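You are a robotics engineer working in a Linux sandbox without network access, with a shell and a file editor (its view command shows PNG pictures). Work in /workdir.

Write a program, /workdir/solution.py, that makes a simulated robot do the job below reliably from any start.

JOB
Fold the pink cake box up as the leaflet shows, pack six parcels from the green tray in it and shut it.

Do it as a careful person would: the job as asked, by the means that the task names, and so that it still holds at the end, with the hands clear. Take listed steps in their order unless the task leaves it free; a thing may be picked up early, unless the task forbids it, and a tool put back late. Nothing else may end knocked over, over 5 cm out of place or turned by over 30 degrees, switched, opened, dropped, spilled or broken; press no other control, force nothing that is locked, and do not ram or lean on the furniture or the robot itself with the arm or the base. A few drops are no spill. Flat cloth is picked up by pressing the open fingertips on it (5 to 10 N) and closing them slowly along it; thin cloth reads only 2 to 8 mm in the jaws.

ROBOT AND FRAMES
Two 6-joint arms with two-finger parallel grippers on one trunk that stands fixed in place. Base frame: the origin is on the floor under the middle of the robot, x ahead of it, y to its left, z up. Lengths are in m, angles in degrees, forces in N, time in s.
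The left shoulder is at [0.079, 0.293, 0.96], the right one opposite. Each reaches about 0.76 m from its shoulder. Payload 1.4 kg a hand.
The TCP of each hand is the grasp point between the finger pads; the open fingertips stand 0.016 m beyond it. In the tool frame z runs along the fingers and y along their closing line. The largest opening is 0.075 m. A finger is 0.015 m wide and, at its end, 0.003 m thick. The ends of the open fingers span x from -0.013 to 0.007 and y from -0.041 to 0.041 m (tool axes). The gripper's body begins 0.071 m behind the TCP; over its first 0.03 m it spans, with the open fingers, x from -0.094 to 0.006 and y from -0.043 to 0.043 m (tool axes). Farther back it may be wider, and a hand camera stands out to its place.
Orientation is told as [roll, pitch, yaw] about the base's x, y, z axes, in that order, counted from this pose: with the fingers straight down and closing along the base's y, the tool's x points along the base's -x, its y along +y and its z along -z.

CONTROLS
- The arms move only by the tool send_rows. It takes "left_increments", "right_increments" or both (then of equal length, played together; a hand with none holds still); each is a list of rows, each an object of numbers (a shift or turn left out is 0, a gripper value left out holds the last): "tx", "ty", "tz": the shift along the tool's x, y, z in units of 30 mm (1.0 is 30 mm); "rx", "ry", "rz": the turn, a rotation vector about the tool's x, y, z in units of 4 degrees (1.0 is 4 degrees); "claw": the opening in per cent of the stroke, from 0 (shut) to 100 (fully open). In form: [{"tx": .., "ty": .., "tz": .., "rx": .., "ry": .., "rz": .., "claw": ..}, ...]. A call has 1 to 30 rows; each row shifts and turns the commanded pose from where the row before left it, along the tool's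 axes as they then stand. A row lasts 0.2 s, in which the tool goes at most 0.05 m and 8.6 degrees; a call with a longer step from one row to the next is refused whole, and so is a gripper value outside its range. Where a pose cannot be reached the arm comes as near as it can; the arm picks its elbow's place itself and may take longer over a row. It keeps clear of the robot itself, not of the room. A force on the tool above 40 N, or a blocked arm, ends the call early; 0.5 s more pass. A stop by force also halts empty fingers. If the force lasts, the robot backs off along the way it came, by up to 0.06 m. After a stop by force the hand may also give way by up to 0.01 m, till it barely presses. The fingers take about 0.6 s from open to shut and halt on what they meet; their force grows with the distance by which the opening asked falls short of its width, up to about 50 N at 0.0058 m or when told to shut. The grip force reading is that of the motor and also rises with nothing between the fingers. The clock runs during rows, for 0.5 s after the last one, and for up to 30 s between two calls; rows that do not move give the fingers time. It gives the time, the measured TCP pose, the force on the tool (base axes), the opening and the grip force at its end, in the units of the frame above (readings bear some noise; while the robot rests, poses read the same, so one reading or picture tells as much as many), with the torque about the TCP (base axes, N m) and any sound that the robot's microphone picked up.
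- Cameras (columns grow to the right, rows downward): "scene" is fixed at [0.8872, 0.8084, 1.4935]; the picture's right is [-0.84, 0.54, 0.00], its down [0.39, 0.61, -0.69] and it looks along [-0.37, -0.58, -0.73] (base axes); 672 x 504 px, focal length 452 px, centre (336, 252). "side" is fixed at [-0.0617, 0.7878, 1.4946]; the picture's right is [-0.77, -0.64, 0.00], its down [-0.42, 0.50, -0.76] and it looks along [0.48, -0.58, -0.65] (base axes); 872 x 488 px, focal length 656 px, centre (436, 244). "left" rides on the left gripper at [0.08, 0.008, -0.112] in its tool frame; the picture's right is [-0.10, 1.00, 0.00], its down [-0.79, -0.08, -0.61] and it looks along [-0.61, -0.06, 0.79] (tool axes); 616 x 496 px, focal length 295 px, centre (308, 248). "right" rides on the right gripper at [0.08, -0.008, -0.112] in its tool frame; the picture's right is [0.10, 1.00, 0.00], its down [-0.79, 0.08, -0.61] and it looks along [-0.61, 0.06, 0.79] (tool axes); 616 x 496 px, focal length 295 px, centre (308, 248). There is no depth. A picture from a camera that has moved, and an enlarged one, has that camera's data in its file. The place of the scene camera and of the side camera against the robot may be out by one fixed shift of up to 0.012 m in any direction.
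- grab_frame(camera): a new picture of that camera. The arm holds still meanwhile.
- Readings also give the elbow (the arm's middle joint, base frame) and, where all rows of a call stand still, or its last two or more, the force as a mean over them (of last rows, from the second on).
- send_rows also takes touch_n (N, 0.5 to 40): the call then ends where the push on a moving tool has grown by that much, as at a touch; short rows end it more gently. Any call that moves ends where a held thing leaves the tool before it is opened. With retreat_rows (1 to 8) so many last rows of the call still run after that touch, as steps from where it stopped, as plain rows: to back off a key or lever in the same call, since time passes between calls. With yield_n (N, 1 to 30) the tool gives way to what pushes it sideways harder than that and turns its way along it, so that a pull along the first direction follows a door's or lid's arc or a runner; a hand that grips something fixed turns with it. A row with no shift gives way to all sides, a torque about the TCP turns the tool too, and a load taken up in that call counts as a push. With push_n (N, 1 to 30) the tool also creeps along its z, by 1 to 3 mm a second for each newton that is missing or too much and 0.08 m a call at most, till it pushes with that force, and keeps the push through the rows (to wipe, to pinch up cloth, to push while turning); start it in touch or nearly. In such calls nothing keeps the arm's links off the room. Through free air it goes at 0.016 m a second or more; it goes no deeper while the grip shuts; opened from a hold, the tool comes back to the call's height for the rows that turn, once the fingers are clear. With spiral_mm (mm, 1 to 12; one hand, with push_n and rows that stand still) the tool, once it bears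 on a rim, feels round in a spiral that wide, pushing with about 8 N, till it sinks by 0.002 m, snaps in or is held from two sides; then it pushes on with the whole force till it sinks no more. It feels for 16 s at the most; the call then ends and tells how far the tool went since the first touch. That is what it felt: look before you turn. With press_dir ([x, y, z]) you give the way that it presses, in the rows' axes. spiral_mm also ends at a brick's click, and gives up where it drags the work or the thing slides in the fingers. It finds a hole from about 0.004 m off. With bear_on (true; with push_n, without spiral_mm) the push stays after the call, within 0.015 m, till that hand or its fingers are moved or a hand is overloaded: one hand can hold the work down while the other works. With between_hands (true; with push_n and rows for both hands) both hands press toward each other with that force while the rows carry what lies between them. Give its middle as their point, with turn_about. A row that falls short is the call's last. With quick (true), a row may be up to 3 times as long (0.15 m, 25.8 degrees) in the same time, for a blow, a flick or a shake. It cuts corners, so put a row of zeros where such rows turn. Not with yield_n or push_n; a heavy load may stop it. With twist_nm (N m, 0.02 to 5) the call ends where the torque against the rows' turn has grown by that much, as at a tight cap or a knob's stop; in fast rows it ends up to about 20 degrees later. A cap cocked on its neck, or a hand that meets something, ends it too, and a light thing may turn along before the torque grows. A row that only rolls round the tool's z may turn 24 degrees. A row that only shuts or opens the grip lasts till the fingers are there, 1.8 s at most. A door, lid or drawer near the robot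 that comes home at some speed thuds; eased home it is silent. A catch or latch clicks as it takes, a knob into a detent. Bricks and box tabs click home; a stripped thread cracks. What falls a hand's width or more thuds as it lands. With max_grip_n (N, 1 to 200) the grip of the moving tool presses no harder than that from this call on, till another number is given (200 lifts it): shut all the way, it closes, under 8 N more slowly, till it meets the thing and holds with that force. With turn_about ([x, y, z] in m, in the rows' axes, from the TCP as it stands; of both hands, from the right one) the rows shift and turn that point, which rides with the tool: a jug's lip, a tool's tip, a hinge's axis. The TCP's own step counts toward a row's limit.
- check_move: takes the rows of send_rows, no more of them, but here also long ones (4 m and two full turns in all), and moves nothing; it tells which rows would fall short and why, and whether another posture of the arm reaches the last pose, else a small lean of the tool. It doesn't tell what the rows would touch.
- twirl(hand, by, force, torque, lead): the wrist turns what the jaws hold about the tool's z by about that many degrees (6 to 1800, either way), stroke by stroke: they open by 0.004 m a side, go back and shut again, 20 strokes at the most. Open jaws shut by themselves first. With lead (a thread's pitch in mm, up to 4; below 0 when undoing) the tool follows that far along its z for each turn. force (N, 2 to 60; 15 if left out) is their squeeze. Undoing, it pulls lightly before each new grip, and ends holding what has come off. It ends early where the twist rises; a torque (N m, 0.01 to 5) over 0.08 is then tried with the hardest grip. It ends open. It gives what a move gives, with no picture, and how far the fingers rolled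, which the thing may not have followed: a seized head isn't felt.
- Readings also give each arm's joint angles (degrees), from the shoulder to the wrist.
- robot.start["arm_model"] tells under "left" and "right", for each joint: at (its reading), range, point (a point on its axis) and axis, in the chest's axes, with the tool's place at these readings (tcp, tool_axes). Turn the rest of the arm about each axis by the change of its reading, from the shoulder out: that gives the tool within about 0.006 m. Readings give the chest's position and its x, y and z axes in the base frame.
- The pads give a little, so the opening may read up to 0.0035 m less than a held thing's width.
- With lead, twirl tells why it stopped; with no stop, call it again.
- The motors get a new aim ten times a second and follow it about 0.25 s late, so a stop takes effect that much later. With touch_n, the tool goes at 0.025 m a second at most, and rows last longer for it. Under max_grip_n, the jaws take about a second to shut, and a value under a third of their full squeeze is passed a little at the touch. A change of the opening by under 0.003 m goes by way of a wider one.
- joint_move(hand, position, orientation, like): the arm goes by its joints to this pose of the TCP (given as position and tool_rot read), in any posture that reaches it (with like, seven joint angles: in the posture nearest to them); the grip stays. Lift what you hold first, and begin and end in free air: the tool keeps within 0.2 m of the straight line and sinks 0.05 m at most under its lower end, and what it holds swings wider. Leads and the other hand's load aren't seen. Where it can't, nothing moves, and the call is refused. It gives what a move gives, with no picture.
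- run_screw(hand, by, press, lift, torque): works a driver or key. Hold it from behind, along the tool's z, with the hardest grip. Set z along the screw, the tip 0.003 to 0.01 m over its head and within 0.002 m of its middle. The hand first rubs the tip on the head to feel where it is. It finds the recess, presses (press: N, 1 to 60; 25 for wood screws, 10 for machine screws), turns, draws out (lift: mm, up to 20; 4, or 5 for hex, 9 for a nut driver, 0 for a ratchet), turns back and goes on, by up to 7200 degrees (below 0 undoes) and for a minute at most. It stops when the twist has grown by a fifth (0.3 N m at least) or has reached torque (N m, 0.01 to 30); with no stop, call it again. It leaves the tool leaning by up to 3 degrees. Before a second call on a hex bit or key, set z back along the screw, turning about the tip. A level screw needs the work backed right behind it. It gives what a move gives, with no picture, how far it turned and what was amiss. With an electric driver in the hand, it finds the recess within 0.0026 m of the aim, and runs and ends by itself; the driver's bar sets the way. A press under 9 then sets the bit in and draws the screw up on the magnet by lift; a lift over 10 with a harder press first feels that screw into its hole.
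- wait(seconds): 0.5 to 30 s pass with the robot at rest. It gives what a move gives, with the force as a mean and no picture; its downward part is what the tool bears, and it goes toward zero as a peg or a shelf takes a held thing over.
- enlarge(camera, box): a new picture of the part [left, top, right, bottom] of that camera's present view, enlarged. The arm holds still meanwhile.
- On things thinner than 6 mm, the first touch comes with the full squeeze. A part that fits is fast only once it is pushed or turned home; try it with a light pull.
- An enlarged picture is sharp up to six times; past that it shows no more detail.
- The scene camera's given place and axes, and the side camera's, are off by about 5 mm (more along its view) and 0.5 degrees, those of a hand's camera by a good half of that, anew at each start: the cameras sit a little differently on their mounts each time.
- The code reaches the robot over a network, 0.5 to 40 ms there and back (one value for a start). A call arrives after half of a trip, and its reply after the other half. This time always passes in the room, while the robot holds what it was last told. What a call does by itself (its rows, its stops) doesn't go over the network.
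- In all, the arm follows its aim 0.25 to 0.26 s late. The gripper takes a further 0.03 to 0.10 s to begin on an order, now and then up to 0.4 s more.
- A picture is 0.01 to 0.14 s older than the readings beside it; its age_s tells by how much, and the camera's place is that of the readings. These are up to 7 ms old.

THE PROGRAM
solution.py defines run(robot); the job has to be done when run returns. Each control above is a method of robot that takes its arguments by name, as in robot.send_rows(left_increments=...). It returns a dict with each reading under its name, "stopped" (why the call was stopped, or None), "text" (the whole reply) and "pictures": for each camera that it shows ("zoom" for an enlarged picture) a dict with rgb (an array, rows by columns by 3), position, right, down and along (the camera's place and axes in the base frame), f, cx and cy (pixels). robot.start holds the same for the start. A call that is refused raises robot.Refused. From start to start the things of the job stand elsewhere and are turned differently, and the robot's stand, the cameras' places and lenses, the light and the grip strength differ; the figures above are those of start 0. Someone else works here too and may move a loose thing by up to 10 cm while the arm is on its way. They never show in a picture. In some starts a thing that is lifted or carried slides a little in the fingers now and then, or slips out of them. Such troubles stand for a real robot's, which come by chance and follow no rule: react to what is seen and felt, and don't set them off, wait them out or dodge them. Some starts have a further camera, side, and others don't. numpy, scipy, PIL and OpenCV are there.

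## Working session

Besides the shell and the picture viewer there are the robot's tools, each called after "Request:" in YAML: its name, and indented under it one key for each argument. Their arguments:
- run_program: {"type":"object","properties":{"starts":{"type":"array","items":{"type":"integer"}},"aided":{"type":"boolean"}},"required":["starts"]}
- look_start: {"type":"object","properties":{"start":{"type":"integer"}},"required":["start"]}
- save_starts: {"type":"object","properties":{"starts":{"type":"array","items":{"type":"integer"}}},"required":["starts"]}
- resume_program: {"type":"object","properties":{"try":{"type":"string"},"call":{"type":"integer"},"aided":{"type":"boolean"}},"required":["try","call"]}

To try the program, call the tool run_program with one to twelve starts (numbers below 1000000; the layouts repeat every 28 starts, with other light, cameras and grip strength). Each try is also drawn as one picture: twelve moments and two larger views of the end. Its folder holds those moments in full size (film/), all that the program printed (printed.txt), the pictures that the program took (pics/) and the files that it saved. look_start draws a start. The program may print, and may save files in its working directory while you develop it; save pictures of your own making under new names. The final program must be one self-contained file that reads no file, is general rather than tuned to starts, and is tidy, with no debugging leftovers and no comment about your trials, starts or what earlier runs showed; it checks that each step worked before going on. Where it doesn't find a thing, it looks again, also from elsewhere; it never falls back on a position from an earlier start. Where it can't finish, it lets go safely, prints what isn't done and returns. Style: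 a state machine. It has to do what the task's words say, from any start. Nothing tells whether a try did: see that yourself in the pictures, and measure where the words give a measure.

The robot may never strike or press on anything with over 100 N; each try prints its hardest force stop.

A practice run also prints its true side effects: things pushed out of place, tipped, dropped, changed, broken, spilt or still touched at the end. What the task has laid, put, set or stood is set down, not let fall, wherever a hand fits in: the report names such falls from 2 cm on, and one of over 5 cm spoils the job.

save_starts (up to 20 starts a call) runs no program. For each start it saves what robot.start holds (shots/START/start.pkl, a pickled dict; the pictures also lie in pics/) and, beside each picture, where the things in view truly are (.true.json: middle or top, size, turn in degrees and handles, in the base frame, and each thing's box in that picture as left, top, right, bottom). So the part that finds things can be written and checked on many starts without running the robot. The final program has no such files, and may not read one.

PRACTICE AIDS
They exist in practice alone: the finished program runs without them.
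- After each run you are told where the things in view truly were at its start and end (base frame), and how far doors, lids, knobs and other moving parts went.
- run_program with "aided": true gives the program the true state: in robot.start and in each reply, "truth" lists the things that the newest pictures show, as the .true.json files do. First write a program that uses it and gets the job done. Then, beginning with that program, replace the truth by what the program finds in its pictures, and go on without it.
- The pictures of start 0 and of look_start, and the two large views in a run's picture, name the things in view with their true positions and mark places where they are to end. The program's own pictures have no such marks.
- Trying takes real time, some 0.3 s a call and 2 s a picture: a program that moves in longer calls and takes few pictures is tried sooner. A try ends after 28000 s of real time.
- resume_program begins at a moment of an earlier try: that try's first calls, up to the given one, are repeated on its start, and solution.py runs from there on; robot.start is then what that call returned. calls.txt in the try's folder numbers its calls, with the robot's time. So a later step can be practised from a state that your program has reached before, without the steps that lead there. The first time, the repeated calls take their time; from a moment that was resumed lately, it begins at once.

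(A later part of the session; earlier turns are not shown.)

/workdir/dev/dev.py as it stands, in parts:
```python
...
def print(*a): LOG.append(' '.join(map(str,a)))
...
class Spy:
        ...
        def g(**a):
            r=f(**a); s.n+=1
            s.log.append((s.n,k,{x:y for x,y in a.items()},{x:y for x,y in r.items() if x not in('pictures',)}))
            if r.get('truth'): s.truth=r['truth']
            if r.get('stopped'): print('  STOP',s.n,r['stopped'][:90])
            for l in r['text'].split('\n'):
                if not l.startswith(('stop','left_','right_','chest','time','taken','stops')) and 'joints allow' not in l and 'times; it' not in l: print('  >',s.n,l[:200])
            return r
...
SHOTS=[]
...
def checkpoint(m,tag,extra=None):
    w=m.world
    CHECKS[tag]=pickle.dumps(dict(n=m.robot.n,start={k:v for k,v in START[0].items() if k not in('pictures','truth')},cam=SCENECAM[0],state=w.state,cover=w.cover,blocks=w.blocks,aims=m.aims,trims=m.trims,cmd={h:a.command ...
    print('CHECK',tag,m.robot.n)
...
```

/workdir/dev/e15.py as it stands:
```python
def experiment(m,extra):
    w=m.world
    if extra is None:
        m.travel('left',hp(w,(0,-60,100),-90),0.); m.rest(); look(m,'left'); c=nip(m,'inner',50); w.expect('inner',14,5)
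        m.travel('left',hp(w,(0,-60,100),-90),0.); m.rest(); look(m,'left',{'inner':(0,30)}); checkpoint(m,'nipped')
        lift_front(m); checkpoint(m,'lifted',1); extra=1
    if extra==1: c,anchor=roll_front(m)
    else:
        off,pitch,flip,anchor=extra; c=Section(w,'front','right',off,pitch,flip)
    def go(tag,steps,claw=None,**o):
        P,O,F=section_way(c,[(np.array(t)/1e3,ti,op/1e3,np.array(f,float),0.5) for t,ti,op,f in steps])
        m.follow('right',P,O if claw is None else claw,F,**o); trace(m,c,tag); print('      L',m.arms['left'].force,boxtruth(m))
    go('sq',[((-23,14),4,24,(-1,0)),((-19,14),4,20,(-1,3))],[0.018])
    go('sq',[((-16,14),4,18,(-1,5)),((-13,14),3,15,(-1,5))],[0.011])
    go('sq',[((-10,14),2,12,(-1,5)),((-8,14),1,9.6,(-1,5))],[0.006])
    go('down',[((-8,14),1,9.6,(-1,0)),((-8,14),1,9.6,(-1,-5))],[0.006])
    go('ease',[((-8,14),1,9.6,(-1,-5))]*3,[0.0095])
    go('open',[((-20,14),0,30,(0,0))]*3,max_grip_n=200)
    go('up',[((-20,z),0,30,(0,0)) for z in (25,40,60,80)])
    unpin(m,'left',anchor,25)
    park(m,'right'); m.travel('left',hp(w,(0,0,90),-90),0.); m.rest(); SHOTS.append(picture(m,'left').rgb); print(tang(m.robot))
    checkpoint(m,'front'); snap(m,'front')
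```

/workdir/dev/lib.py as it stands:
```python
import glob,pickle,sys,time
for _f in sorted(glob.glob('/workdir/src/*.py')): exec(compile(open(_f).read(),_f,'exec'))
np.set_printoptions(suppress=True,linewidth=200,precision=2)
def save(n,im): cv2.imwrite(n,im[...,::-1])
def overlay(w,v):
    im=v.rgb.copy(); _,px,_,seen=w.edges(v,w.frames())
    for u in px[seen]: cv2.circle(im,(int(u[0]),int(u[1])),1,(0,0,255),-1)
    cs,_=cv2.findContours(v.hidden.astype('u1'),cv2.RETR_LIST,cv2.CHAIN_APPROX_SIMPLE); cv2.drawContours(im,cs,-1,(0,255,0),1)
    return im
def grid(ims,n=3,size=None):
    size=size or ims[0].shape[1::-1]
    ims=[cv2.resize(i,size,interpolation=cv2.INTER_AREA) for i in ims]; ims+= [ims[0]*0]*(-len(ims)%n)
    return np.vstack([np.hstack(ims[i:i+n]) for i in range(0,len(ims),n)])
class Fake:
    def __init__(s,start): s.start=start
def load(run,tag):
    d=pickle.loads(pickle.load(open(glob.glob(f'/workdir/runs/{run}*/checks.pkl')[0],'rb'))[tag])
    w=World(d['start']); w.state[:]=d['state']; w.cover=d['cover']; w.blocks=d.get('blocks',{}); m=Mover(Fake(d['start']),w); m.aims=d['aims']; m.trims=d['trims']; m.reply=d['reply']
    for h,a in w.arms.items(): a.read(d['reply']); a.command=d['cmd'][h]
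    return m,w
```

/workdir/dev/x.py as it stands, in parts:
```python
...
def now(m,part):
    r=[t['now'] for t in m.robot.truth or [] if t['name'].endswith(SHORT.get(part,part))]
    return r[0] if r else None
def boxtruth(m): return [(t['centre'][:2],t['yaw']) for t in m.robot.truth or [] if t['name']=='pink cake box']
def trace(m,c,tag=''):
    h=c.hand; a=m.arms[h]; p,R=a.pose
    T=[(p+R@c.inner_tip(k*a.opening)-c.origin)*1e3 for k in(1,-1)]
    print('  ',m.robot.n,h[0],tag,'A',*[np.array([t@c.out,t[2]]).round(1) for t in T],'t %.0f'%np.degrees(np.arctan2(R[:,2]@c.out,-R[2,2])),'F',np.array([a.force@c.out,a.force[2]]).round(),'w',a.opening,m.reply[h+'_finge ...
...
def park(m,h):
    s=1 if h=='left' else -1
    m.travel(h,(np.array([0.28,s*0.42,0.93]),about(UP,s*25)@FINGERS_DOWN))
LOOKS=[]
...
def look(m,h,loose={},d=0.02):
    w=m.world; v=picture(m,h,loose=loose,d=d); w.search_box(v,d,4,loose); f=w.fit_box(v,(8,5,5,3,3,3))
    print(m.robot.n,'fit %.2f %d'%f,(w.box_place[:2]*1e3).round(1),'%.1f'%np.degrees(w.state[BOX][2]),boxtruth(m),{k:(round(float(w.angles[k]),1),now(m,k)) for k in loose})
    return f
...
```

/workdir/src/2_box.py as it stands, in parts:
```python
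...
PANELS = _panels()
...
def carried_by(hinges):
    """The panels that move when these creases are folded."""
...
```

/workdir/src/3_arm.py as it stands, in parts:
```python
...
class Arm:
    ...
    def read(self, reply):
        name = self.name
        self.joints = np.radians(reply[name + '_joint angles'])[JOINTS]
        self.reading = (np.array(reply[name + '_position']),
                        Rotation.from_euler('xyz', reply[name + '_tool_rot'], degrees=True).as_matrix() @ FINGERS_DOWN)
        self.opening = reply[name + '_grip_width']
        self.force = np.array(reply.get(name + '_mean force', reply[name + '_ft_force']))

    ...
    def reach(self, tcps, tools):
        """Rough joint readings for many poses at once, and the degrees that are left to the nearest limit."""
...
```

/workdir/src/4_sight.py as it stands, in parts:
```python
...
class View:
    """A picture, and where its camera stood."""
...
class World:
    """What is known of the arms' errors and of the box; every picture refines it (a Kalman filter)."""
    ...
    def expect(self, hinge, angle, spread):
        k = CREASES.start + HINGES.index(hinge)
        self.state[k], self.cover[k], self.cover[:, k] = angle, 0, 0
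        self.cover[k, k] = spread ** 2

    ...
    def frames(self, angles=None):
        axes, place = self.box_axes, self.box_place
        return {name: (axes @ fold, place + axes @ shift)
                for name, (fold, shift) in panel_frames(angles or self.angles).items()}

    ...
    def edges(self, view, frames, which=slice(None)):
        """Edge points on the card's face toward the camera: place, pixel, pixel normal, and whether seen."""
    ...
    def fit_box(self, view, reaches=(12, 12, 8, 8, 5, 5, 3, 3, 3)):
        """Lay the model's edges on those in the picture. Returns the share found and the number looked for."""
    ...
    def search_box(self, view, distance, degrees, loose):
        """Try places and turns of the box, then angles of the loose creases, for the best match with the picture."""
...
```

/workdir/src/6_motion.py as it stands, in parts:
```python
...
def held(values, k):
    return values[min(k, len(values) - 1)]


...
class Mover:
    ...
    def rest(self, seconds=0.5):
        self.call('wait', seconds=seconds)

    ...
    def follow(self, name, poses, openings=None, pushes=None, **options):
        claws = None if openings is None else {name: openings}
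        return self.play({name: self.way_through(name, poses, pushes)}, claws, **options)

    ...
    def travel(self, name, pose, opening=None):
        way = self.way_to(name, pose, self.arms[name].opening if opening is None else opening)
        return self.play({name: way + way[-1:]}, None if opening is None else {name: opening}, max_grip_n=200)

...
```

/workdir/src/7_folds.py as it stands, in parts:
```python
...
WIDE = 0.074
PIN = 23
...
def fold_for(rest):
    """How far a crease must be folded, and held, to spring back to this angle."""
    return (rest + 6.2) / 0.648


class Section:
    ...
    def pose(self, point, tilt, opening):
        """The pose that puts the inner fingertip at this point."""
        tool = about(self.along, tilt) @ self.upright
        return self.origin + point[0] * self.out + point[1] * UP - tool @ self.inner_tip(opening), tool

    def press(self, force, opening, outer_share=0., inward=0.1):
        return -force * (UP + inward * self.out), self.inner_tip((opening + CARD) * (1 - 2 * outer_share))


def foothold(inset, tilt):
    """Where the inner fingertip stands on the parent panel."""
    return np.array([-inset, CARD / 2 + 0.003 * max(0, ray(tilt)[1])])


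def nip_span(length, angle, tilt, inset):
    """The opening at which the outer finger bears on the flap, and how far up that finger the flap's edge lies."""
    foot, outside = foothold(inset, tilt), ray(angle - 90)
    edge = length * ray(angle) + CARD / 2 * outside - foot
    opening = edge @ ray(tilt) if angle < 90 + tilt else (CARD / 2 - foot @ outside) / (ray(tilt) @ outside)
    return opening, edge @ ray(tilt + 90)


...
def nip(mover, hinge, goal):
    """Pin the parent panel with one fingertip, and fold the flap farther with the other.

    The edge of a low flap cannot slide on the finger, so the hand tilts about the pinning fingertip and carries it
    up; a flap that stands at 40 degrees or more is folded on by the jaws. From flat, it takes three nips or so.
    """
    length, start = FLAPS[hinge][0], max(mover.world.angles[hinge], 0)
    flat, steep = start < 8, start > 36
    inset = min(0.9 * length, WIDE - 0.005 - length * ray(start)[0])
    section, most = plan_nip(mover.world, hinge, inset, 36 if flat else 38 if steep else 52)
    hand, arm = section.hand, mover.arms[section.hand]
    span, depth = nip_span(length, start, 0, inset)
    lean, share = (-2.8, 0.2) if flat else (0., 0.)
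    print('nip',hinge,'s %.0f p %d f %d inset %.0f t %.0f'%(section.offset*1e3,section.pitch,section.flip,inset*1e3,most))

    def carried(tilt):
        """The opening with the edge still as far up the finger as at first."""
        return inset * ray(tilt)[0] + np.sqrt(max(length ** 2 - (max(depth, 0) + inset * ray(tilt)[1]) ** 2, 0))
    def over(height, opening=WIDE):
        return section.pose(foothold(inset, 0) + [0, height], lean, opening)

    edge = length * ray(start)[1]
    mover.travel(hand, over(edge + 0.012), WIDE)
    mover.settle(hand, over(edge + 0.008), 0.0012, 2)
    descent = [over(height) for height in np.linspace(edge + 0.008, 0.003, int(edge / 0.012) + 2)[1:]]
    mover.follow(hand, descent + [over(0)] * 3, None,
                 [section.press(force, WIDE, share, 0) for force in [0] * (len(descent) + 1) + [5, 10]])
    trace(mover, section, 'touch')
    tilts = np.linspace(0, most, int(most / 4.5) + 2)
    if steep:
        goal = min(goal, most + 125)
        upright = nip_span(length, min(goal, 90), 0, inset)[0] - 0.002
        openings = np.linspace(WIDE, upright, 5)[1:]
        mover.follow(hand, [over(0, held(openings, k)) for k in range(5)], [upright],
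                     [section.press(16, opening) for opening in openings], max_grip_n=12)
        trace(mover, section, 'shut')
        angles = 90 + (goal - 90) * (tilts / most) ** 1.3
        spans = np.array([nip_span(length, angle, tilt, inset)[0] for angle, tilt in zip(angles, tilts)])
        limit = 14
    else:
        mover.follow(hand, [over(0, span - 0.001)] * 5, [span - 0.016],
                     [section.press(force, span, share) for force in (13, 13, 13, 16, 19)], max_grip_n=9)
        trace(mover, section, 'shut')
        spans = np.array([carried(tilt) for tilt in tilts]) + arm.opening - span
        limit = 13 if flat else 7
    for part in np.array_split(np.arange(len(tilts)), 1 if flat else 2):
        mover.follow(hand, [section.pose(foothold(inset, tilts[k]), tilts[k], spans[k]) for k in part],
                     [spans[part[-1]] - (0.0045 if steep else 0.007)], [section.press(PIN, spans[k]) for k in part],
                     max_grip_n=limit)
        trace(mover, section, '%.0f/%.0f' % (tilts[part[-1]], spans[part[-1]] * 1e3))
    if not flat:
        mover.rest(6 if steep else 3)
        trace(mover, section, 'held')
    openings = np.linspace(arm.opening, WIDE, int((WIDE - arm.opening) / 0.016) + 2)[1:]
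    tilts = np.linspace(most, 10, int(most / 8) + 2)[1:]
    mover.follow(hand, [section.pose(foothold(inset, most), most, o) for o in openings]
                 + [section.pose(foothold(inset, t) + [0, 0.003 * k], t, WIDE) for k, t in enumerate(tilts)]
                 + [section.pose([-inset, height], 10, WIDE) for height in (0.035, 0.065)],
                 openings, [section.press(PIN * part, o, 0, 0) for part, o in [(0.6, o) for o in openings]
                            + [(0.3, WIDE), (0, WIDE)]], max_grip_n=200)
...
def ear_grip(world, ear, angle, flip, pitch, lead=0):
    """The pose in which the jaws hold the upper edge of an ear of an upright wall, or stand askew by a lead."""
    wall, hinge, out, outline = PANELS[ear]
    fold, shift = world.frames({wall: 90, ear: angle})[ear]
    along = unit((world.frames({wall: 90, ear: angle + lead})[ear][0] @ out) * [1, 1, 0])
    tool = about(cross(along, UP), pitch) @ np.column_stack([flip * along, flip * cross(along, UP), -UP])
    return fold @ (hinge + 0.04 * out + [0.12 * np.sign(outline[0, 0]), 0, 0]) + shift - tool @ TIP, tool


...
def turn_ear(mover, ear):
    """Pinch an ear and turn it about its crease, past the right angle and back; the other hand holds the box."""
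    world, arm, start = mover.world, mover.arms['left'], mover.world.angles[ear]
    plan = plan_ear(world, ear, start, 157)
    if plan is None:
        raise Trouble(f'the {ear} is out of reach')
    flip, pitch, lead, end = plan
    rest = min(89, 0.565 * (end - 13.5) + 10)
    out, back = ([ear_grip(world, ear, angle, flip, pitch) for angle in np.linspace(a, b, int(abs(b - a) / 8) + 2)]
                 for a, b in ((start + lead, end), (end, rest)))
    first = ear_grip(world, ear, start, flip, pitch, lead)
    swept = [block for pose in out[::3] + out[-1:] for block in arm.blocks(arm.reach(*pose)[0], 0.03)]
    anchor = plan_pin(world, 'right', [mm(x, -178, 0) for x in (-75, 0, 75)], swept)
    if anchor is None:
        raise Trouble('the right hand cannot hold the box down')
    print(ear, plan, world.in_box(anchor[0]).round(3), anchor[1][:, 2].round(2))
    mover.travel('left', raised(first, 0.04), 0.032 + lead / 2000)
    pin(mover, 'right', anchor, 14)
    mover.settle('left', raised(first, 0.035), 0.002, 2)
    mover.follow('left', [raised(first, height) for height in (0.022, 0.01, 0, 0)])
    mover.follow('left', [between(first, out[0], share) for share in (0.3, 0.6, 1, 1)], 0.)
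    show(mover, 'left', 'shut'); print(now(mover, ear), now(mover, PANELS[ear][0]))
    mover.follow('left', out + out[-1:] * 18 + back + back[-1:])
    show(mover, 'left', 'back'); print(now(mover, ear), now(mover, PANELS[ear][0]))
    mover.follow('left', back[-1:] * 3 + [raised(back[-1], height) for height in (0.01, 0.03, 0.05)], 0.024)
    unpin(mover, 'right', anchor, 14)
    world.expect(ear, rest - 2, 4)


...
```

```bash
cd /workdir
./p 030 | head -60; cat dev/e12.py; cat runs/029_start18/log.txt | tail -22 | cut -c1-150
```

```text
/workdir/runs/030_start18
nip near s 0 p 0 f -1 inset 20 t 36
   37 l touch A [-17.7   1.8] [55.8 -0.9] t -2 F [ 2. 21.] w 0.0736 0.2 = 0.2
   38 l shut A [-16.4   0.8] [49.8 -1.6] t -2 F [ 5. 30.] w 0.0663 9.4 = 0.1
   39 l 36/61 A [-19.    0.7] [25.6 32.6] t 36 F [ 3. 20.] w 0.0548 0.2 = 32.8
43 fit 0.99 190 [395.5 157.6] 4.8 [([0.403, 0.156], 5.0)] {'near': (20.7, 21.1)}
nip near s 0 p 24 f -1 inset 23 t 52
   47 l touch A [-19.    1.5] [54.3  2.1] t 1 F [ 2. 24.] w 0.0733 0.1 = 21.1
   48 l shut A [-18.4   0.3] [47.3  0.5] t 0 F [ 4. 27.] w 0.0657 11.6 = 21.1
   49 l 26/59 A [-21.9   1.3] [29.8 26.2] t 25 F [ 1. 25.] w 0.0574 7.4 = 59.3
   50 l 52/47 A [-21.4   0. ] [ 6.5 35.6] t 51 F [ 7. 17.] w 0.0452 4.4 = 92.2
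   51 l held A [-20.4   2. ] [ 5.4 35.4] t 52 F [ 1. 17.] w 0.0422 7.8 = 93.8
55 fit 0.97 234 [396.6 155.5] 4.9 [([0.403, 0.156], 5.0)] {'near': (29.6, 51.0)}
nip near s 0 p 24 f -1 inset 26 t 52
   59 l touch A [-20.7   0.6] [53.2  2.5] t 1 F [ 6. 28.] w 0.0739 0.2 = 51.0
   60 l shut A [-19.9   0.8] [33.9  0.8] t -0 F [ 3. 28.] w 0.0538 0.0 = 51.0
   61 l 26/44 A [-25.2   1.8] [ 6.9 17.2] t 25 F [ 3. 21.] w 0.0356 0.0 = 96.8
   62 l 52/25 A [-27.6  -0.9] [-16.3  12.9] t 51 F [ 4. 20.] w 0.0178 0.1 = 135.9
   63 l held A [-27.4  -0.6] [-16.4  13. ] t 51 F [ 5. 19.] w 0.0175 0.1 = 135.9
67 fit 0.72 234 [396.6 155.8] 4.9 [([0.403, 0.156], 5.0)] {'near': (24.4, 76.6)}
nip near s 0 p 24 f -1 inset 24 t 52
   70 l touch A [-18.7   0.5] [54.5  2.6] t 2 F [ 4. 29.] w 0.0733 0.2 = 76.6
   71 l shut A [-17.4  -0.2] [35.3  0. ] t 0 F [ 3. 28.] w 0.0528 0.0 = 76.6
   72 l 26/45 A [-23.2   1.6] [10.1 17.7] t 25 F [ 2. 21.] w 0.037 0.1 = 94.1
   73 l 52/31 A [-25.3  -0.4] [-11.2  17. ] t 51 F [ 4. 19.] w 0.0224 0.0 = 129.1
   74 l held A [-25.3  -0.4] [-11.3  17.1] t 51 F [ 4. 19.] w 0.0224 0.1 = 129.1
78 fit 0.71 234 [396.2 155.8] 4.8 [([0.402, 0.155], 5.0)] {'near': (19.8, 76.6)}
nip near s 0 p 24 f -1 inset 23 t 52
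   81 l touch A [-17.7   0.1] [56.2  2.1] t 2 F [ 5. 30.] w 0.0739 0.0 = 76.6
   82 l shut A [-16.2  -1.3] [37.3 -1.3] t -0 F [ 4. 29.] w 0.0535 0.0 = 76.6
   83 l 26/47 A [-22.3   1.3] [13.2 18.2] t 25 F [ 1. 25.] w 0.0393 0.0 = 90.8
   84 l 52/35 A [-24.4  -1. ] [-7.3 20.1] t 51 F [ 3. 22.] w 0.0271 0.1 = 123.7
   85 l held A [-24.4  -0.9] [-7.4 20.1] t 51 F [ 2. 21.] w 0.0271 0.1 = 123.6
89 fit 0.78 234 [393.2 154.3] 4.4 [([0.399, 0.155], 4.0)] {'near': (7.3, 76.6)}
nip near s 0 p 0 f -1 inset 20 t 36
   92 l touch A [-19.3   1.9] [54.2 -0.7] t -2 F [-1. 18.] w 0.0736 0.1 = 76.6
   93 l shut A [-15.5   1.3] [45.6 -1.2] t -2 F [ 0. 26.] w 0.0611 6.1 = 76.4
   94 l 36/55 A [-18.7   0.9] [19.1 28. ] t 36 F [ 5. 18.] w 0.0465 0.1 = 84.8
98 fit 0.84 189 [388.2 155.2] 4.1 [([0.395, 0.154], 4.0)] {'near': (-7.7, 76.6)}
CHECK near 98
99 near ls=76.6 lfe=-1.0 lbe=-1.0 | [([0.395, 0.154, 0.721], 4.0, 0)]
nip far s 0 p 0 f 1 inset 20 t 36
   103 l touch A [-20.7   0.5] [52.8 -3. ] t -3 F [-2. 18.] w 0.0736 0.0 = 0.2
   104 l shut A [-20.2  -2.4] [47.8 -5.6] t -3 F [ 2. 25.] w 0.068 7.8 = 0.2
  STOP 105 stopped in row 10 (left hand): the force on the tool passed its limit at 40 N (the reading
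   105 l 36/63 A [-15.8   2.3] [29.1 35.4] t 36 F [-3. 10.] w 0.0558 0.1 = 21.6
109 fit 0.83 157 [391.1 154.7] 4.4 [([0.395, 0.154], 4.0)] {'far': (14.7, 21.6)}
nip far s 0 p 0 f 1 inset 22 t 52
   113 l touch A [-24.3   0.5] [49.  -1.9] t -2 F [ 5. 15.] w 0.0733 0.0 = 21.6
   114 l shut A [-23.9  -1.2] [41.  -3.6] t -2 F [ 2. 24.] w 0.065 9.6 = 22.0
   115 l 26/60 A [-26.6  -2.6] [22.7 18. ] t 23 F [ 0. 25.] w 0.0535 6.8 = 56.2
   116 l 52/50 A [-25.9  -1.8] [ 2.8 30.5] t 49 F [ 4. 17.] w 0.0432 8.2 = 88.6
   117 l held A [-25.5  -1.8] [ 3.2 31.4] t 49 F [ 5. 16.] w 0.0439 7.4 = 85.4
121 fit 0.77 161 [384.2 154.8] 3.8 [([0.39, 0.153], 3.0)] {'far': (14.1, 46.6)}
nip far s 0 p 0 f 1 inset 21 t 52
   125 l touch A [-22.7   0.5] [50.9 -2.1] t -2 F [ 4. 13.] w 0.0736 0.0 = 46.6
   126 l shut A [-19.9  -1. ] [34.6 -3.7] t -3 F [ 2. 23.] w 0.0545 2.1 = 46.5
   127 l 26/50 A [-27.   -2.6] [11.8 13.1] t 22 F [ 1. 26.] w 0.0419 0.1 = 86.2
   128 l 52/40 A [-27.3  -2.8] [-6.1 20.4] t 48 F [ 6. 18.] w 0.0314 0.0 = 116.9
   129 l held A [-27.1  -2.5] [-6.1 20.8] t 48 F [ 4. 18.] w 0.0314 0.1 = 116.9
def experiment(m,extra):
    w=m.world
    for ear in ('far back ear','near back ear','near front ear','far front ear'):
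        w.expect(ear,-3,3)
    for ear in ('near front ear','far front ear','far back ear','near back ear'):
        while w.angles[ear]<80:
            t0=time.process_time(); turn_ear(m,ear); print('=>',now(m,ear),now(m,PANELS[ear][0]),boxtruth(m),m.reply['time'],'cpu %.1f'%(time.process_time()-t0))
            park(m,'right')
    for tip,hd in (((0,0,120),0),((0,-60,90),-90),((0,60,90),70),((-60,0,90),0)):
        try: m.travel('left',hp(w,tip,hd))
        except Trouble as e: print(e); continue
        m.rest(); SHOTS.append(picture(m,'left').rgb); print(tang(m.robot))
    checkpoint(m,'ears'); snap(m,'ears')
114 fit 0.72 185 [400.8 155.2] 2.4 [([0.406, 0.155], 2.0)] {'far': (40.4, 41.6)}
nip far s 0 p 0 f 1 inset 32 [153.09  51.09   0.01] 0.5s
   118 l touch A [-33.    0.3] [41.2 -0.2] t -0 F [ 0. 13.] w 0.0742 0.1 = 41.6
   119 l shut A [-32.4  -0.1] [24.  -1.7] t -2 F [ 2. 16.] w 0.0564 4.5 = 58.2
   120 l pressed A [-35.4  -2.8] [ 7.4 -4.6] t -2 F [ 1. 26.] w 0.0429 2.2 = 74.6
   121 l 55/66 F23 A [-38.7  -2.8] [-6.1  0. ] t 5 F [ 5. 28.] w 0.0327 11.6 = 97.4
   122 l 66/61 F23 A [-41.3  -4.9] [-10.9   1. ] t 11 F [ 2. 26.] w 0.031 12.0 = 106.5
   123 l 75/57 F23 A [-41.1  -4. ] [-11.6   3.3] t 14 F [ 4. 27.] w 0.0304 8.0 = 111.0
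   124 l 86/52 F23 A [-41.9  -5.3] [-19.8   3.4] t 21 F [ 1. 27.] w 0.0238 11.7 = 135.1
   125 l 99/48 F23 A [-32.6  -2.6] [-22.2   5.1] t 37 F [ 1. 22.] w 0.0129 6.8 = 140.6
   126 l 109/43 F25 A [-32.   -2.5] [-25.7   4.2] t 47 F [ 8. 17.] w 0.0092 8.6 = 142.1
   127 l 117/39 F26 A [-33.8  -4. ] [-26.1   5.5] t 51 F [ 9. 19.] w 0.0122 0.0 = 139.8
   128 l 122/34 F27 A [-34.6  -4.5] [-27.8   3.6] t 50 F [ 8. 19.] w 0.0106 2.6 = 142.6
   129 l 128/29 F27 A [-34.7  -4.5] [-28.    3.6] t 50 F [ 6. 20.] w 0.0106 2.0 = 142.6
   130 l 133/25 F27 A [-35.4  -5.7] [-28.6   2.4] t 50 F [ 6. 21.] w 0.0106 1.4 = 142.6
   131 l 139/20 F27 A [-35.5  -5.7] [-28.7   2.4] t 50 F [ 6. 22.] w 0.0106 1.8 = 142.7
   132 l 146/16 F27 A [-35.5  -5.7] [-28.7   2.4] t 50 F [ 5. 22.] w 0.0106 1.7 = 142.7
   133 l 153/13 F27 A [-35.6  -5.7] [-28.8   2.4] t 50 F [ 5. 22.] w 0.0106 2.0 = 142.7
   134 l held A [-35.7  -5.7] [-28.9   2.4] t 50 F [ 5. 22.] w 0.0106 2.1 = 142.7
136 fit 0.57 175 [395.3 156.1] 2.3 [([0.401, 0.155], 2.0)] {'far': (81.0, 84.6)}
CHECK far 136
137 far rs=84.6 rfe=-5.9 rbe=-5.8 ls=82.8 | [([0.401, 0.155, 0.721], 2.0, 0)]
```

```bash
cd /workdir && python3 - <<'E'
s=open('src/7_folds.py').read()
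old=s[s.index("    tilts = np.linspace(0, most, int(most / 4.5) + 2)\n"):s.index("    else:\n        mover.follow(hand, [over(0, span - 0.001)]")]
new='''    tilts = np.linspace(0, most, int(most / 4.5) + 2)
    if steep:
        upright = nip_span(length, min(goal, 90), 0, inset)[0] - 0.001
        openings = np.linspace(WIDE, upright, 5)[1:]
        mover.follow(hand, [over(0, held(openings, k)) for k in range(5)], openings,
                     [section.press(16, opening) for opening in openings])
        trace(mover, section, 'shut')
        angles = np.r_[np.linspace(90, 100, len(tilts)), np.linspace(100, goal, 9)[1:]]
        tilts = np.r_[tilts, [most] * 8]
        spans = np.array([nip_span(length, min(angle, goal), tilt, inset)[0] for angle, tilt in zip(angles, tilts)])
        for part in np.array_split(np.arange(len(tilts)), 3):
            mover.follow(hand, [section.pose(foothold(inset, tilts[k]), tilts[k], spans[k]) for k in part], spans[part] - 0.0015,
                         [section.press(PIN, spans[k]) for k in part])
            trace(mover, section, '%.0f/%.0f' % (tilts[part[-1]], spans[part[-1]] * 1e3))
'''
s=s.replace(old,new)
old=s[s.index("        limit = 13 if flat else 7\n"):s.index("    if not flat:\n        mover.rest(6")]
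new='''        for part in np.array_split(np.arange(len(tilts)), 1 if flat else 2):
            mover.follow(hand, [section.pose(foothold(inset, tilts[k]), tilts[k], spans[k]) for k in part],
                         [spans[part[-1]] - 0.007], [section.press(PIN, spans[k]) for k in part], max_grip_n=13 if flat else 7)
            trace(mover, section, '%.0f/%.0f' % (tilts[part[-1]], spans[part[-1]] * 1e3))
'''
s=s.replace(old,new).replace("36 if flat else 38 if steep else 52","36 if flat else 40 if steep else 52")
s=s.replace("world.frames({wall: 90, ear: angle})","world.frames({wall: 91, ear: angle})").replace("world.frames({wall: 90, ear: angle + lead})","world.frames({wall: 91, ear: angle + lead})")
open('src/7_folds.py','w').write(s)
E
cat > dev/e16.py <<'E'
def experiment(m,extra):
    w=m.world
    for hinge in ('far','near'):
        w.expect(hinge,84,3); goal=fold_for(93)
        for k in range(3):
            c=nip(m,hinge,goal)
            for u in (-.07,-.04,-.1):
                p=c.pose([u,.085],10,0)
                if m.arms['left'].reach(*p)[1]<3: continue
                m.travel('left',p,0.); m.rest()
                for e in carried_by([hinge])-{hinge}: w.expect(e,w.angles[e],3)
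                look(m,'left',{hinge:(70,110)}); SHOTS.append(LOOKS[-1]['pic']['rgb'])
            a=now(m,hinge) or w.angles[hinge]
            if a>90.5: break
            goal+=(93-a)/.648
    checkpoint(m,'sides')
E
./b e16 029_start18 far
```

```text
resume call 136
```

Request:
resume_program:
  try: "029_start18"
  call: 136
  aided: true

```text
start 18: the program ran to its end; ended at 447 s after 114 calls; force stops 0; side effects: none; picture: runs/050_start18/film.png
truly, at the start (base frame, m): pink cake box middle [0.433, 0.112, 0.721], turned 5.0 degrees; parcel middle [0.474, -0.32, 0.733], turned 89.0 degrees; pink cake box inside top [0.433, 0.114, 0.723], turned 5.0 degrees; parcel middle [0.481, -0.227, 0.733], turned 82.0 degrees; parcel middle [0.396, -0.315, 0.733], turned 84.0 degrees; parcel middle [0.403, -0.221, 0.733], turned 91.0 degrees; parcel middle [0.318, -0.309, 0.733], turned 88.0 degrees; parcel middle [0.325, -0.215, 0.733], turned 83.0 degrees; pink cake box left front ear middle [0.324, -0.01, 0.721], turned to -0.0 degrees (shut 90.0, open 0.0); pink cake box left side middle [0.315, 0.102, 0.721], turned to 0.0 degrees (shut 90.0, open 0.0); pink cake box front wall middle [0.443, 0.001, 0.721], turned to -0.0 degrees (shut 90.0, open 0.0); pink cake box wall top middle [0.445, -0.026, 0.721], turned to -0.0 degrees (shut 90.0, open 0.0); pink cake box inner wall middle [0.448, -0.054, 0.721], turned to -0.0 degrees (shut 90.0, open 0.0); pink cake box left back ear middle [0.305, 0.212, 0.721], turned to 0.0 degrees (shut 90.0, open 0.0); green tray middle [0.399, -0.268, 0.726], turned 86.0 degrees; pink cake box back wall middle [0.424, 0.223, 0.721], turned to -0.0 degrees (shut 90.0, open 0.0)
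truly, at the end (base frame, m): pink cake box middle [0.395, 0.15, 0.721], turned 2.0 degrees; parcel middle [0.474, -0.32, 0.733], turned 89.0 degrees; pink cake box inside top [0.395, 0.152, 0.723], turned 2.0 degrees; parcel middle [0.481, -0.227, 0.733], turned 82.0 degrees; parcel middle [0.396, -0.315, 0.733], turned 84.0 degrees; parcel middle [0.403, -0.221, 0.733], turned 91.0 degrees; parcel middle [0.318, -0.309, 0.733], turned 88.0 degrees; parcel middle [0.325, -0.215, 0.733], turned 83.0 degrees; pink cake box right side middle [0.489, 0.153, 0.746], turned to 90.3 degrees (shut 90.0, open 0.0); pink cake box left side middle [0.3, 0.147, 0.746], turned to 87.7 degrees (shut 90.0, open 0.0); pink cake box front wall middle [0.399, 0.039, 0.722], turned to 0.2 degrees (shut 90.0, open 0.0); pink cake box back wall middle [0.391, 0.262, 0.722], turned to 0.0 degrees (shut 90.0, open 0.0); pink cake box right back ear middle [0.495, 0.263, 0.746], turned to -19.9 degrees (shut 90.0, open 0.0); pink cake box right front ear middle [0.503, 0.043, 0.746], turned to -19.6 degrees (shut 90.0, open 0.0); pink cake box wall top middle [0.4, 0.011, 0.722], turned to -0.1 degrees (shut 90.0, open 0.0); pink cake box left back ear middle [0.291, 0.257, 0.746], turned to -9.9 degrees (shut 90.0, open 0.0)
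truly, parts that move: pink cake box left front ear turns from 90 (shut) to 0 (open) degrees: -0 at the start, -27.8 to 0.5 on the way, -9.7 at the end; pink cake box left side turns from 90 (shut) to 0 (open) degrees: 0 at the start, 0 to 148.2 on the way, 87.7 at the end; pink cake box front wall turns from 90 (shut) to 0 (open) degrees: -0 at the start, -0 to 0.6 on the way, 0.2 at the end; pink cake box wall top turns from 90 (shut) to 0 (open) degrees: -0 at the start, -0.1 to -0 on the way, -0.1 at the end; pink cake box inner wall turns from 90 (shut) to 0 (open) degrees: -0 at the start, -0.1 to -0 on the way, -0.1 at the end; pink cake box left back ear turns from 90 (shut) to 0 (open) degrees: 0 at the start, -27.9 to 0.6 on the way, -9.9 at the end; pink cake box back wall turns from 90 (shut) to 0 (open) degrees: -0 at the start, -0 to 0.1 on the way, 0 at the end; pink cake box right side turns from 90 (shut) to 0 (open) degrees: 84.6 at the start, 84.6 to 153.4 on the way, 90.3 at the end
```

```bash
cd /workdir && ./p
```

```text
/workdir/runs/050_start18
nip far s 0 p 0 f 1 inset 44 t 40
   140 l touch A [-45.7   0.8] [28.2  0.5] t -0 F [ 4. 14.] w 0.0739 0.1 = 84.6
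   141 l shut A [-45.4  -0.5] [ 0.1 -0.8] t -0 F [ 3. 20.] w 0.0455 1.7 = 90.1
   142 l 22/55 A [-51.6  -2.6] [-1.7 15.7] t 20 F [ 1. 24.] w 0.0531 0.1 = 97.8
   143 l 40/47 A [-50.6  -2.8] [-15.5  24.6] t 38 F [-3. 24.] w 0.0446 0.0 = 116.4
   144 l 40/20 A [-45.4  -1.1] [-30.1  11.5] t 40 F [ 4. 17.] w 0.0198 7.8 = 144.3
   145 l held A [-46.2  -2. ] [-31.2  10.4] t 40 F [ 3. 17.] w 0.0195 6.7 = 147.7
149 fit 0.61 199 [396.3 155.7] 2.7 [([0.402, 0.154], 2.0)] {'far': (85.0, 87.7)}
152 fit 0.77 137 [396.3 156.8] 2.5 [([0.402, 0.154], 2.0)] {'far': (86.5, 87.7)}
155 fit 0.63 214 [396.2 156.1] 2.7 [([0.402, 0.154], 2.0)] {'far': (85.4, 87.7)}
nip far s 0 p 0 f 1 inset 44 t 40
   159 l touch A [-45.6   0.3] [28.3 -0.2] t -0 F [-3. 13.] w 0.0739 0.1 = 87.7
   160 l shut A [-45.7  -0.5] [ 0.5 -0.9] t -0 F [ 2. 19.] w 0.0462 5.9 = 91.5
   161 l 22/55 A [-51.2  -2.5] [-0.9 16.5] t 21 F [-3. 26.] w 0.0538 0.0 = 98.4
   162 l 40/45 A [-51.3  -2.9] [-17.6  23.5] t 38 F [-2. 25.] w 0.0429 0.0 = 119.6
   163 l 40/15 A [-42.1   1.5] [-31.3  10.7] t 41 F [ 6. 18.] w 0.0142 7.4 = 146.3
   164 l held A [-43.2   0.3] [-32.4   9.5] t 41 F [ 6. 16.] w 0.0142 7.1 = 149.2
168 fit 0.64 185 [395.8 154.4] 2.7 [([0.402, 0.153], 2.0)] {'far': (86.5, 88.8)}
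171 fit 0.80 132 [395.7 155.5] 2.6 [([0.402, 0.153], 2.0)] {'far': (87.3, 88.8)}
174 fit 0.60 218 [395.6 154.1] 2.8 [([0.402, 0.153], 2.0)] {'far': (86.1, 88.8)}
nip far s 0 p 0 f 1 inset 44 t 40
   178 l touch A [-46.1   0.6] [27.8  0.3] t -0 F [-2. 11.] w 0.0739 0.1 = 88.8
   179 l shut A [-46.5  -0.4] [ 0.4 -0.7] t -0 F [ 5. 17.] w 0.0469 12.5 = 95.8
   180 l 22/55 A [-51.1  -2.1] [-1.6 16.4] t 20 F [-1. 24.] w 0.0528 0.1 = 100.0
   181 l 40/44 A [-51.5  -3.2] [-18.9  22.1] t 38 F [-2. 25.] w 0.0413 0.1 = 122.7
   182 l 40/10 A [-40.2   3.2] [-32.2  10.2] t 41 F [ 4. 19.] w 0.0106 8.6 = 148.0
   183 l held A [-41.7   1.6] [-34.    8.3] t 41 F [ 5. 17.] w 0.0102 6.9 = 153.4
187 fit 0.64 198 [396.9 153.8] 2.7 [([0.403, 0.153], 2.0)] {'far': (88.5, 90.6)}
190 fit 0.74 136 [396.6 154.8] 2.6 [([0.403, 0.153], 2.0)] {'far': (89.1, 90.6)}
193 fit 0.60 215 [396.6 154.3] 2.9 [([0.403, 0.153], 2.0)] {'far': (88.0, 90.6)}
nip near s 0 p 0 f -1 inset 44 t 40
   197 l touch A [-40.8   1.9] [32.8  2.5] t 0 F [ 0. 11.] w 0.0736 0.0 = 82.7
   198 l shut A [-37.9   1. ] [6.7 1.8] t 1 F [ 5. 20.] w 0.0446 0.0 = 86.3
   199 l 22/55 A [-40.2   0.7] [ 8.1 20.3] t 22 F [ 3. 20.] w 0.0521 0.0 = 96.2
   200 l 40/47 A [-44.2  -0.6] [-9.6 27.5] t 39 F [ 4. 20.] w 0.0446 0.0 = 116.7
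   201 l 40/20 A [-38.2   1.2] [-22.7  14.6] t 41 F [ 5. 18.] w 0.0205 6.6 = 141.0
   202 l held A [-39.    0.4] [-23.8  13.5] t 41 F [ 5. 17.] w 0.0201 5.9 = 144.7
206 fit 0.65 191 [391.  153.8] 2.3 [([0.399, 0.151], 2.0)] {'near': (85.5, 85.8)}
209 fit 0.60 150 [391.7 152.2] 2.3 [([0.399, 0.151], 2.0)] {'near': (82.8, 85.8)}
212 fit 0.70 231 [391.4 153.5] 2.4 [([0.399, 0.151], 2.0)] {'near': (85.0, 85.8)}
nip near s 0 p 0 f -1 inset 44 t 40
   216 l touch A [-43.1   1.5] [30.2  2.9] t 1 F [ 3. 14.] w 0.0733 0.0 = 85.8
   217 l shut A [-40.9   1.1] [3.3 2.3] t 2 F [ 7. 21.] w 0.0442 0.2 = 87.2
   218 l 22/55 A [-43.6   1.1] [ 8.7 24. ] t 24 F [ 4. 21.] w 0.0571 0.1 = 92.0
   219 l 40/45 A [-47.   -0.1] [-14.9  26.8] t 40 F [ 4. 19.] w 0.0419 0.2 = 119.4
   220 l 40/12 A [-37.1   6. ] [-27.9  14.5] t 43 F [-0. 19.] w 0.0125 6.9 = 143.2
   221 l held A [-38.6   4.6] [-29.5  12.8] t 42 F [-0. 17.] w 0.0122 6.9 = 148.2
225 fit 0.65 182 [390.  153.7] 2.0 [([0.397, 0.151], 2.0)] {'near': (87.0, 87.7)}
228 fit 0.63 144 [390.8 151.5] 2.2 [([0.397, 0.151], 2.0)] {'near': (83.7, 87.7)}
231 fit 0.71 234 [389.7 152.8] 2.2 [([0.397, 0.151], 2.0)] {'near': (86.6, 87.7)}
nip near s 0 p 0 f -1 inset 44 t 40
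   235 l touch A [-42.4   1.6] [31.2  2.8] t 1 F [ 2. 15.] w 0.0736 0.1 = 87.7
   236 l shut A [-40.2   1. ] [4.4 1.8] t 1 F [ 5. 21.] w 0.0446 0.0 = 87.6
   237 l 22/55 A [-42.8   1.1] [ 6.7 21.2] t 22 F [ 3. 22.] w 0.0535 0.1 = 94.5
   238 l 40/43 A [-44.    0.1] [-12.5  26.3] t 40 F [ 6. 19.] w 0.0409 0.0 = 117.8
   239 l 40/5 A [-31.9   8.6] [-27.3  12.9] t 43 F [ 7. 21.] w 0.0063 8.2 = 144.7
   240 l held A [-31.7   8.7] [-27.7  12.6] t 44 F [ 4. 20.] w 0.0056 14.1 = 145.5
244 fit 0.62 182 [387.5 152.2] 2.0 [([0.395, 0.15], 2.0)] {'near': (86.6, 87.7)}
247 fit 0.61 145 [388.5 150.9] 2.0 [([0.395, 0.15], 2.0)] {'near': (83.7, 87.7)}
250 fit 0.72 232 [387.4 152.2] 1.9 [([0.395, 0.15], 2.0)] {'near': (86.5, 87.7)}
CHECK sides 250
```

```bash
cd /workdir
cat >> dev/lib.py <<'E'
def looks(run):
    start,L=pickle.load(open(glob.glob(f'/workdir/runs/{run}*/looks.pkl')[0],'rb'))
    return start,L
def at_look(start,l):
    w=World(start); w.state[:]=l['state']; w.cover=l['cover'].astype('f8')
    for h,a in w.arms.items(): a.read(l['reply'])
    return w,View(w,l['cam'],l['pic'])
SHORT={'near':'left side','far':'right side','near wing':'left lid wing','far wing':'right lid wing','rim':'wall top','inner':'inner wall','front':'front wall','back':'back wall','near front ear':'left front ear','far front ear':'right front ear','near back ear':'left back ear','far back ear':'right back ear','lid':'box lid','tuck':'tuck'}
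def tnow(l,part):
    r=[t['now'] for t in l['truth'] or [] if t['name'].endswith(SHORT.get(part,part)) and 'now' in t]
    return r[0] if r else None
E
python3 - <<'E'
exec(open('dev/lib.py').read())
start,L=looks('050'); ims=[]
for k in (6,7,15,16):
    w,v=at_look(start,L[k]); w.search_box(v,.02,4,L[k]['loose']); print(w.fit_box(v,(8,5,5,3,3,3))); ims+=[overlay(w,v)]
save('pics/g.png',grid(ims,2))
E
```

```text
(np.float64(0.6363636363636364), np.int64(198))
(np.float64(0.7426470588235294), np.int64(136))
(np.float64(0.6208791208791209), np.int64(182))
(np.float64(0.6137931034482759), np.int64(145))
```

View /workdir/pics/g.png

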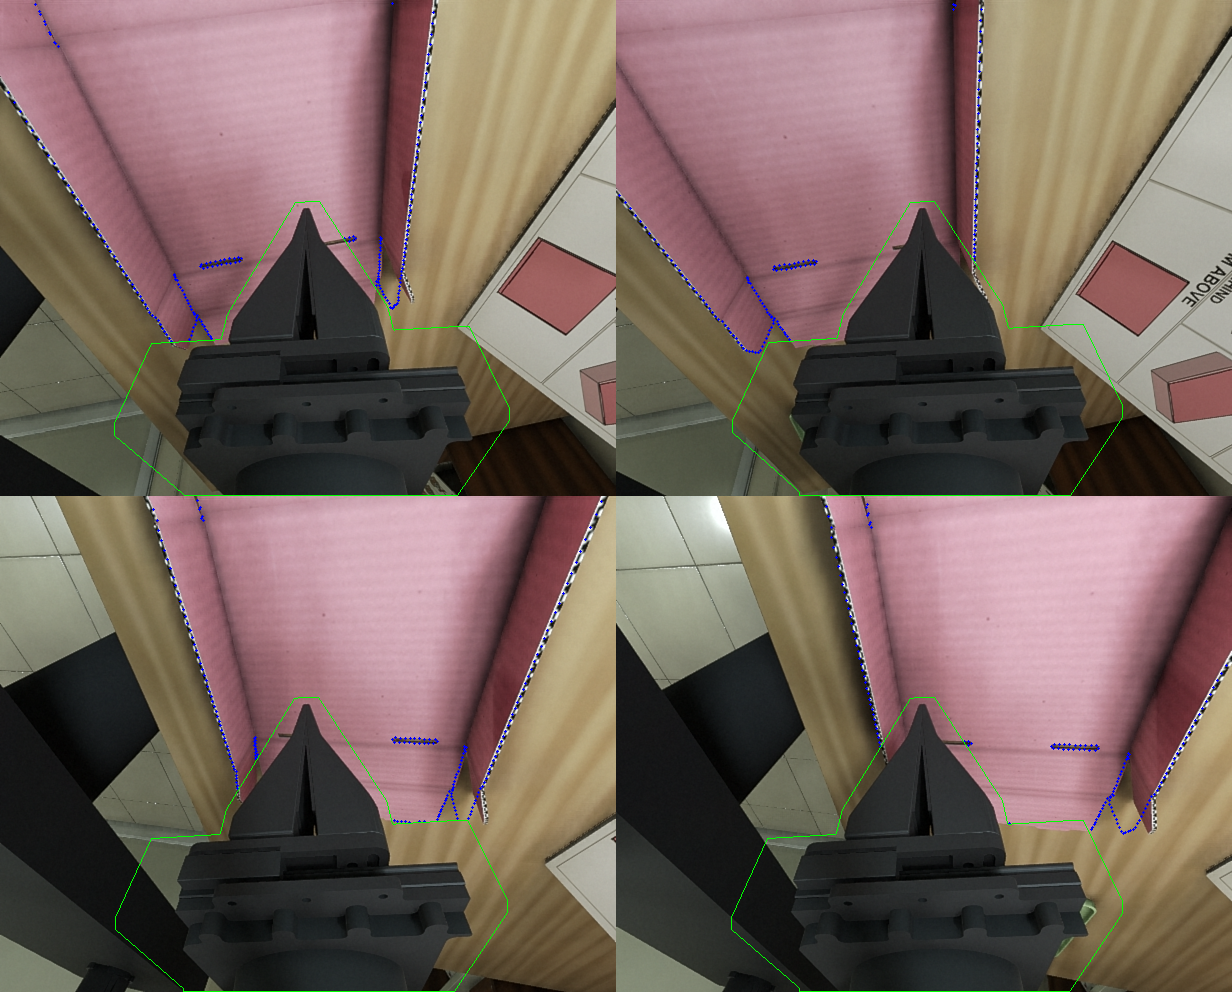

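```bash
cd /workdir
sed -i "s/    show(mover, 'left', 'shut'); print(now(mover, ear), now(mover, PANELS\[ear\]\[0\]))//; s/    show(mover, 'left', 'back'); print(now(mover, ear), now(mover, PANELS\[ear\]\[0\]))//" src/7_folds.py
python3 - <<'E'
s=open('dev/e15.py').read()
s=s.replace("""    if extra is None:
""","""    if extra is None:
        for ear in ('far back ear','near back ear','near front ear','far front ear'): w.expect(ear,-20 if 'far' in ear else -10,3)
        w.expect('near',88,1); w.expect('far',90,1)
        for ear in ('near front ear','far front ear','far back ear','near back ear'):
            while w.angles[ear]<80:
                turn_ear(m,ear); print('=>',now(m,ear),now(m,PANELS[ear][0]),boxtruth(m),m.reply['time']); park(m,'right')
        checkpoint(m,'ears',0); extra=0
    if extra==0:
""")
open('dev/e15.py','w').write(s)
E
./b e15 050_start18 sides
```

```text
resume call 250
```

Request:
resume_program:
  try: "050_start18"
  call: 250
  aided: true

```text
start 18: the program ran to its end; ended at 663 s after 93 calls; force stops 0; side effects: none; picture: runs/051_start18/film.png
truly, at the start (base frame, m): pink cake box middle [0.433, 0.112, 0.721], turned 5.0 degrees; parcel middle [0.474, -0.32, 0.733], turned 89.0 degrees; pink cake box inside top [0.433, 0.114, 0.723], turned 5.0 degrees; parcel middle [0.481, -0.227, 0.733], turned 82.0 degrees; parcel middle [0.396, -0.315, 0.733], turned 84.0 degrees; parcel middle [0.403, -0.221, 0.733], turned 91.0 degrees; parcel middle [0.318, -0.309, 0.733], turned 88.0 degrees; parcel middle [0.325, -0.215, 0.733], turned 83.0 degrees; pink cake box left front ear middle [0.324, -0.01, 0.721], turned to -0.0 degrees (shut 90.0, open 0.0); pink cake box left side middle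 [0.315, 0.102, 0.721], turned to 0.0 degrees (shut 90.0, open 0.0); pink cake box front wall middle [0.443, 0.001, 0.721], turned to -0.0 degrees (shut 90.0, open 0.0); pink cake box wall top middle [0.445, -0.026, 0.721], turned to -0.0 degrees (shut 90.0, open 0.0); pink cake box inner wall middle [0.448, -0.054, 0.721], turned to -0.0 degrees (shut 90.0, open 0.0); pink cake box left back ear middle [0.305, 0.212, 0.721], turned to 0.0 degrees (shut 90.0, open 0.0); green tray middle [0.399, -0.268, 0.726], turned 86.0 degrees; pink cake box back wall middle [0.424, 0.223, 0.721], turned to -0.0 degrees (shut 90.0, open 0.0)
truly, at the end (base frame, m): pink cake box middle [0.471, 0.183, 0.722], turned -36.0 degrees; parcel middle [0.474, -0.32, 0.733], turned 89.0 degrees; pink cake box inside top [0.472, 0.184, 0.723], turned -36.0 degrees; parcel middle [0.481, -0.227, 0.733], turned 82.0 degrees; parcel middle [0.396, -0.315, 0.733], turned 84.0 degrees; parcel middle [0.403, -0.221, 0.733], turned 91.0 degrees; parcel middle [0.318, -0.309, 0.733], turned 88.0 degrees; parcel middle [0.325, -0.215, 0.733], turned 83.0 degrees; pink cake box left front ear middle [0.362, 0.158, 0.754], turned to 88.8 degrees (shut 90.0, open 0.0); pink cake box front wall middle [0.407, 0.092, 0.722], turned to 0.1 degrees (shut 90.0, open 0.0); pink cake box wall top middle [0.39, 0.069, 0.722], turned to -0.1 degrees (shut 90.0, open 0.0); pink cake box right front ear middle [0.473, 0.056, 0.748], turned to 50.0 degrees (shut 90.0, open 0.0); pink cake box left side middle [0.388, 0.242, 0.745], turned to 70.6 degrees (shut 90.0, open 0.0); pink cake box inner wall middle [0.374, 0.047, 0.722], turned to 0.2 degrees (shut 90.0, open 0.0); pink cake box right side middle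 [0.551, 0.126, 0.746], turned to 83.5 degrees (shut 90.0, open 0.0); pink cake box back wall middle [0.536, 0.273, 0.722], turned to -0.0 degrees (shut 90.0, open 0.0)
truly, parts that move: pink cake box left front ear turns from 90 (shut) to 0 (open) degrees: -0 at the start, -27.8 to 156.8 on the way, 88.8 at the end; pink cake box left side turns from 90 (shut) to 0 (open) degrees: 0 at the start, 0 to 148.2 on the way, 70.6 at the end; pink cake box front wall turns from 90 (shut) to 0 (open) degrees: -0 at the start, -0.1 to 2.7 on the way, 0.1 at the end; pink cake box wall top turns from 90 (shut) to 0 (open) degrees: -0 at the start, -0.1 to -0 on the way, -0.1 at the end; pink cake box inner wall turns from 90 (shut) to 0 (open) degrees: -0 at the start, -0.1 to 0.2 on the way, 0.2 at the end; pink cake box left back ear turns from 90 (shut) to 0 (open) degrees: 0 at the start, -27.9 to 0.6 on the way, -9.8 at the end; pink cake box back wall turns from 90 (shut) to 0 (open) degrees: -0 at the start, -0 to 0.1 on the way, -0 at the end; pink cake box right side turns from 90 (shut) to 0 (open) degrees: 84.6 at the start, 83.4 to 153.4 on the way, 83.5 at the end
```

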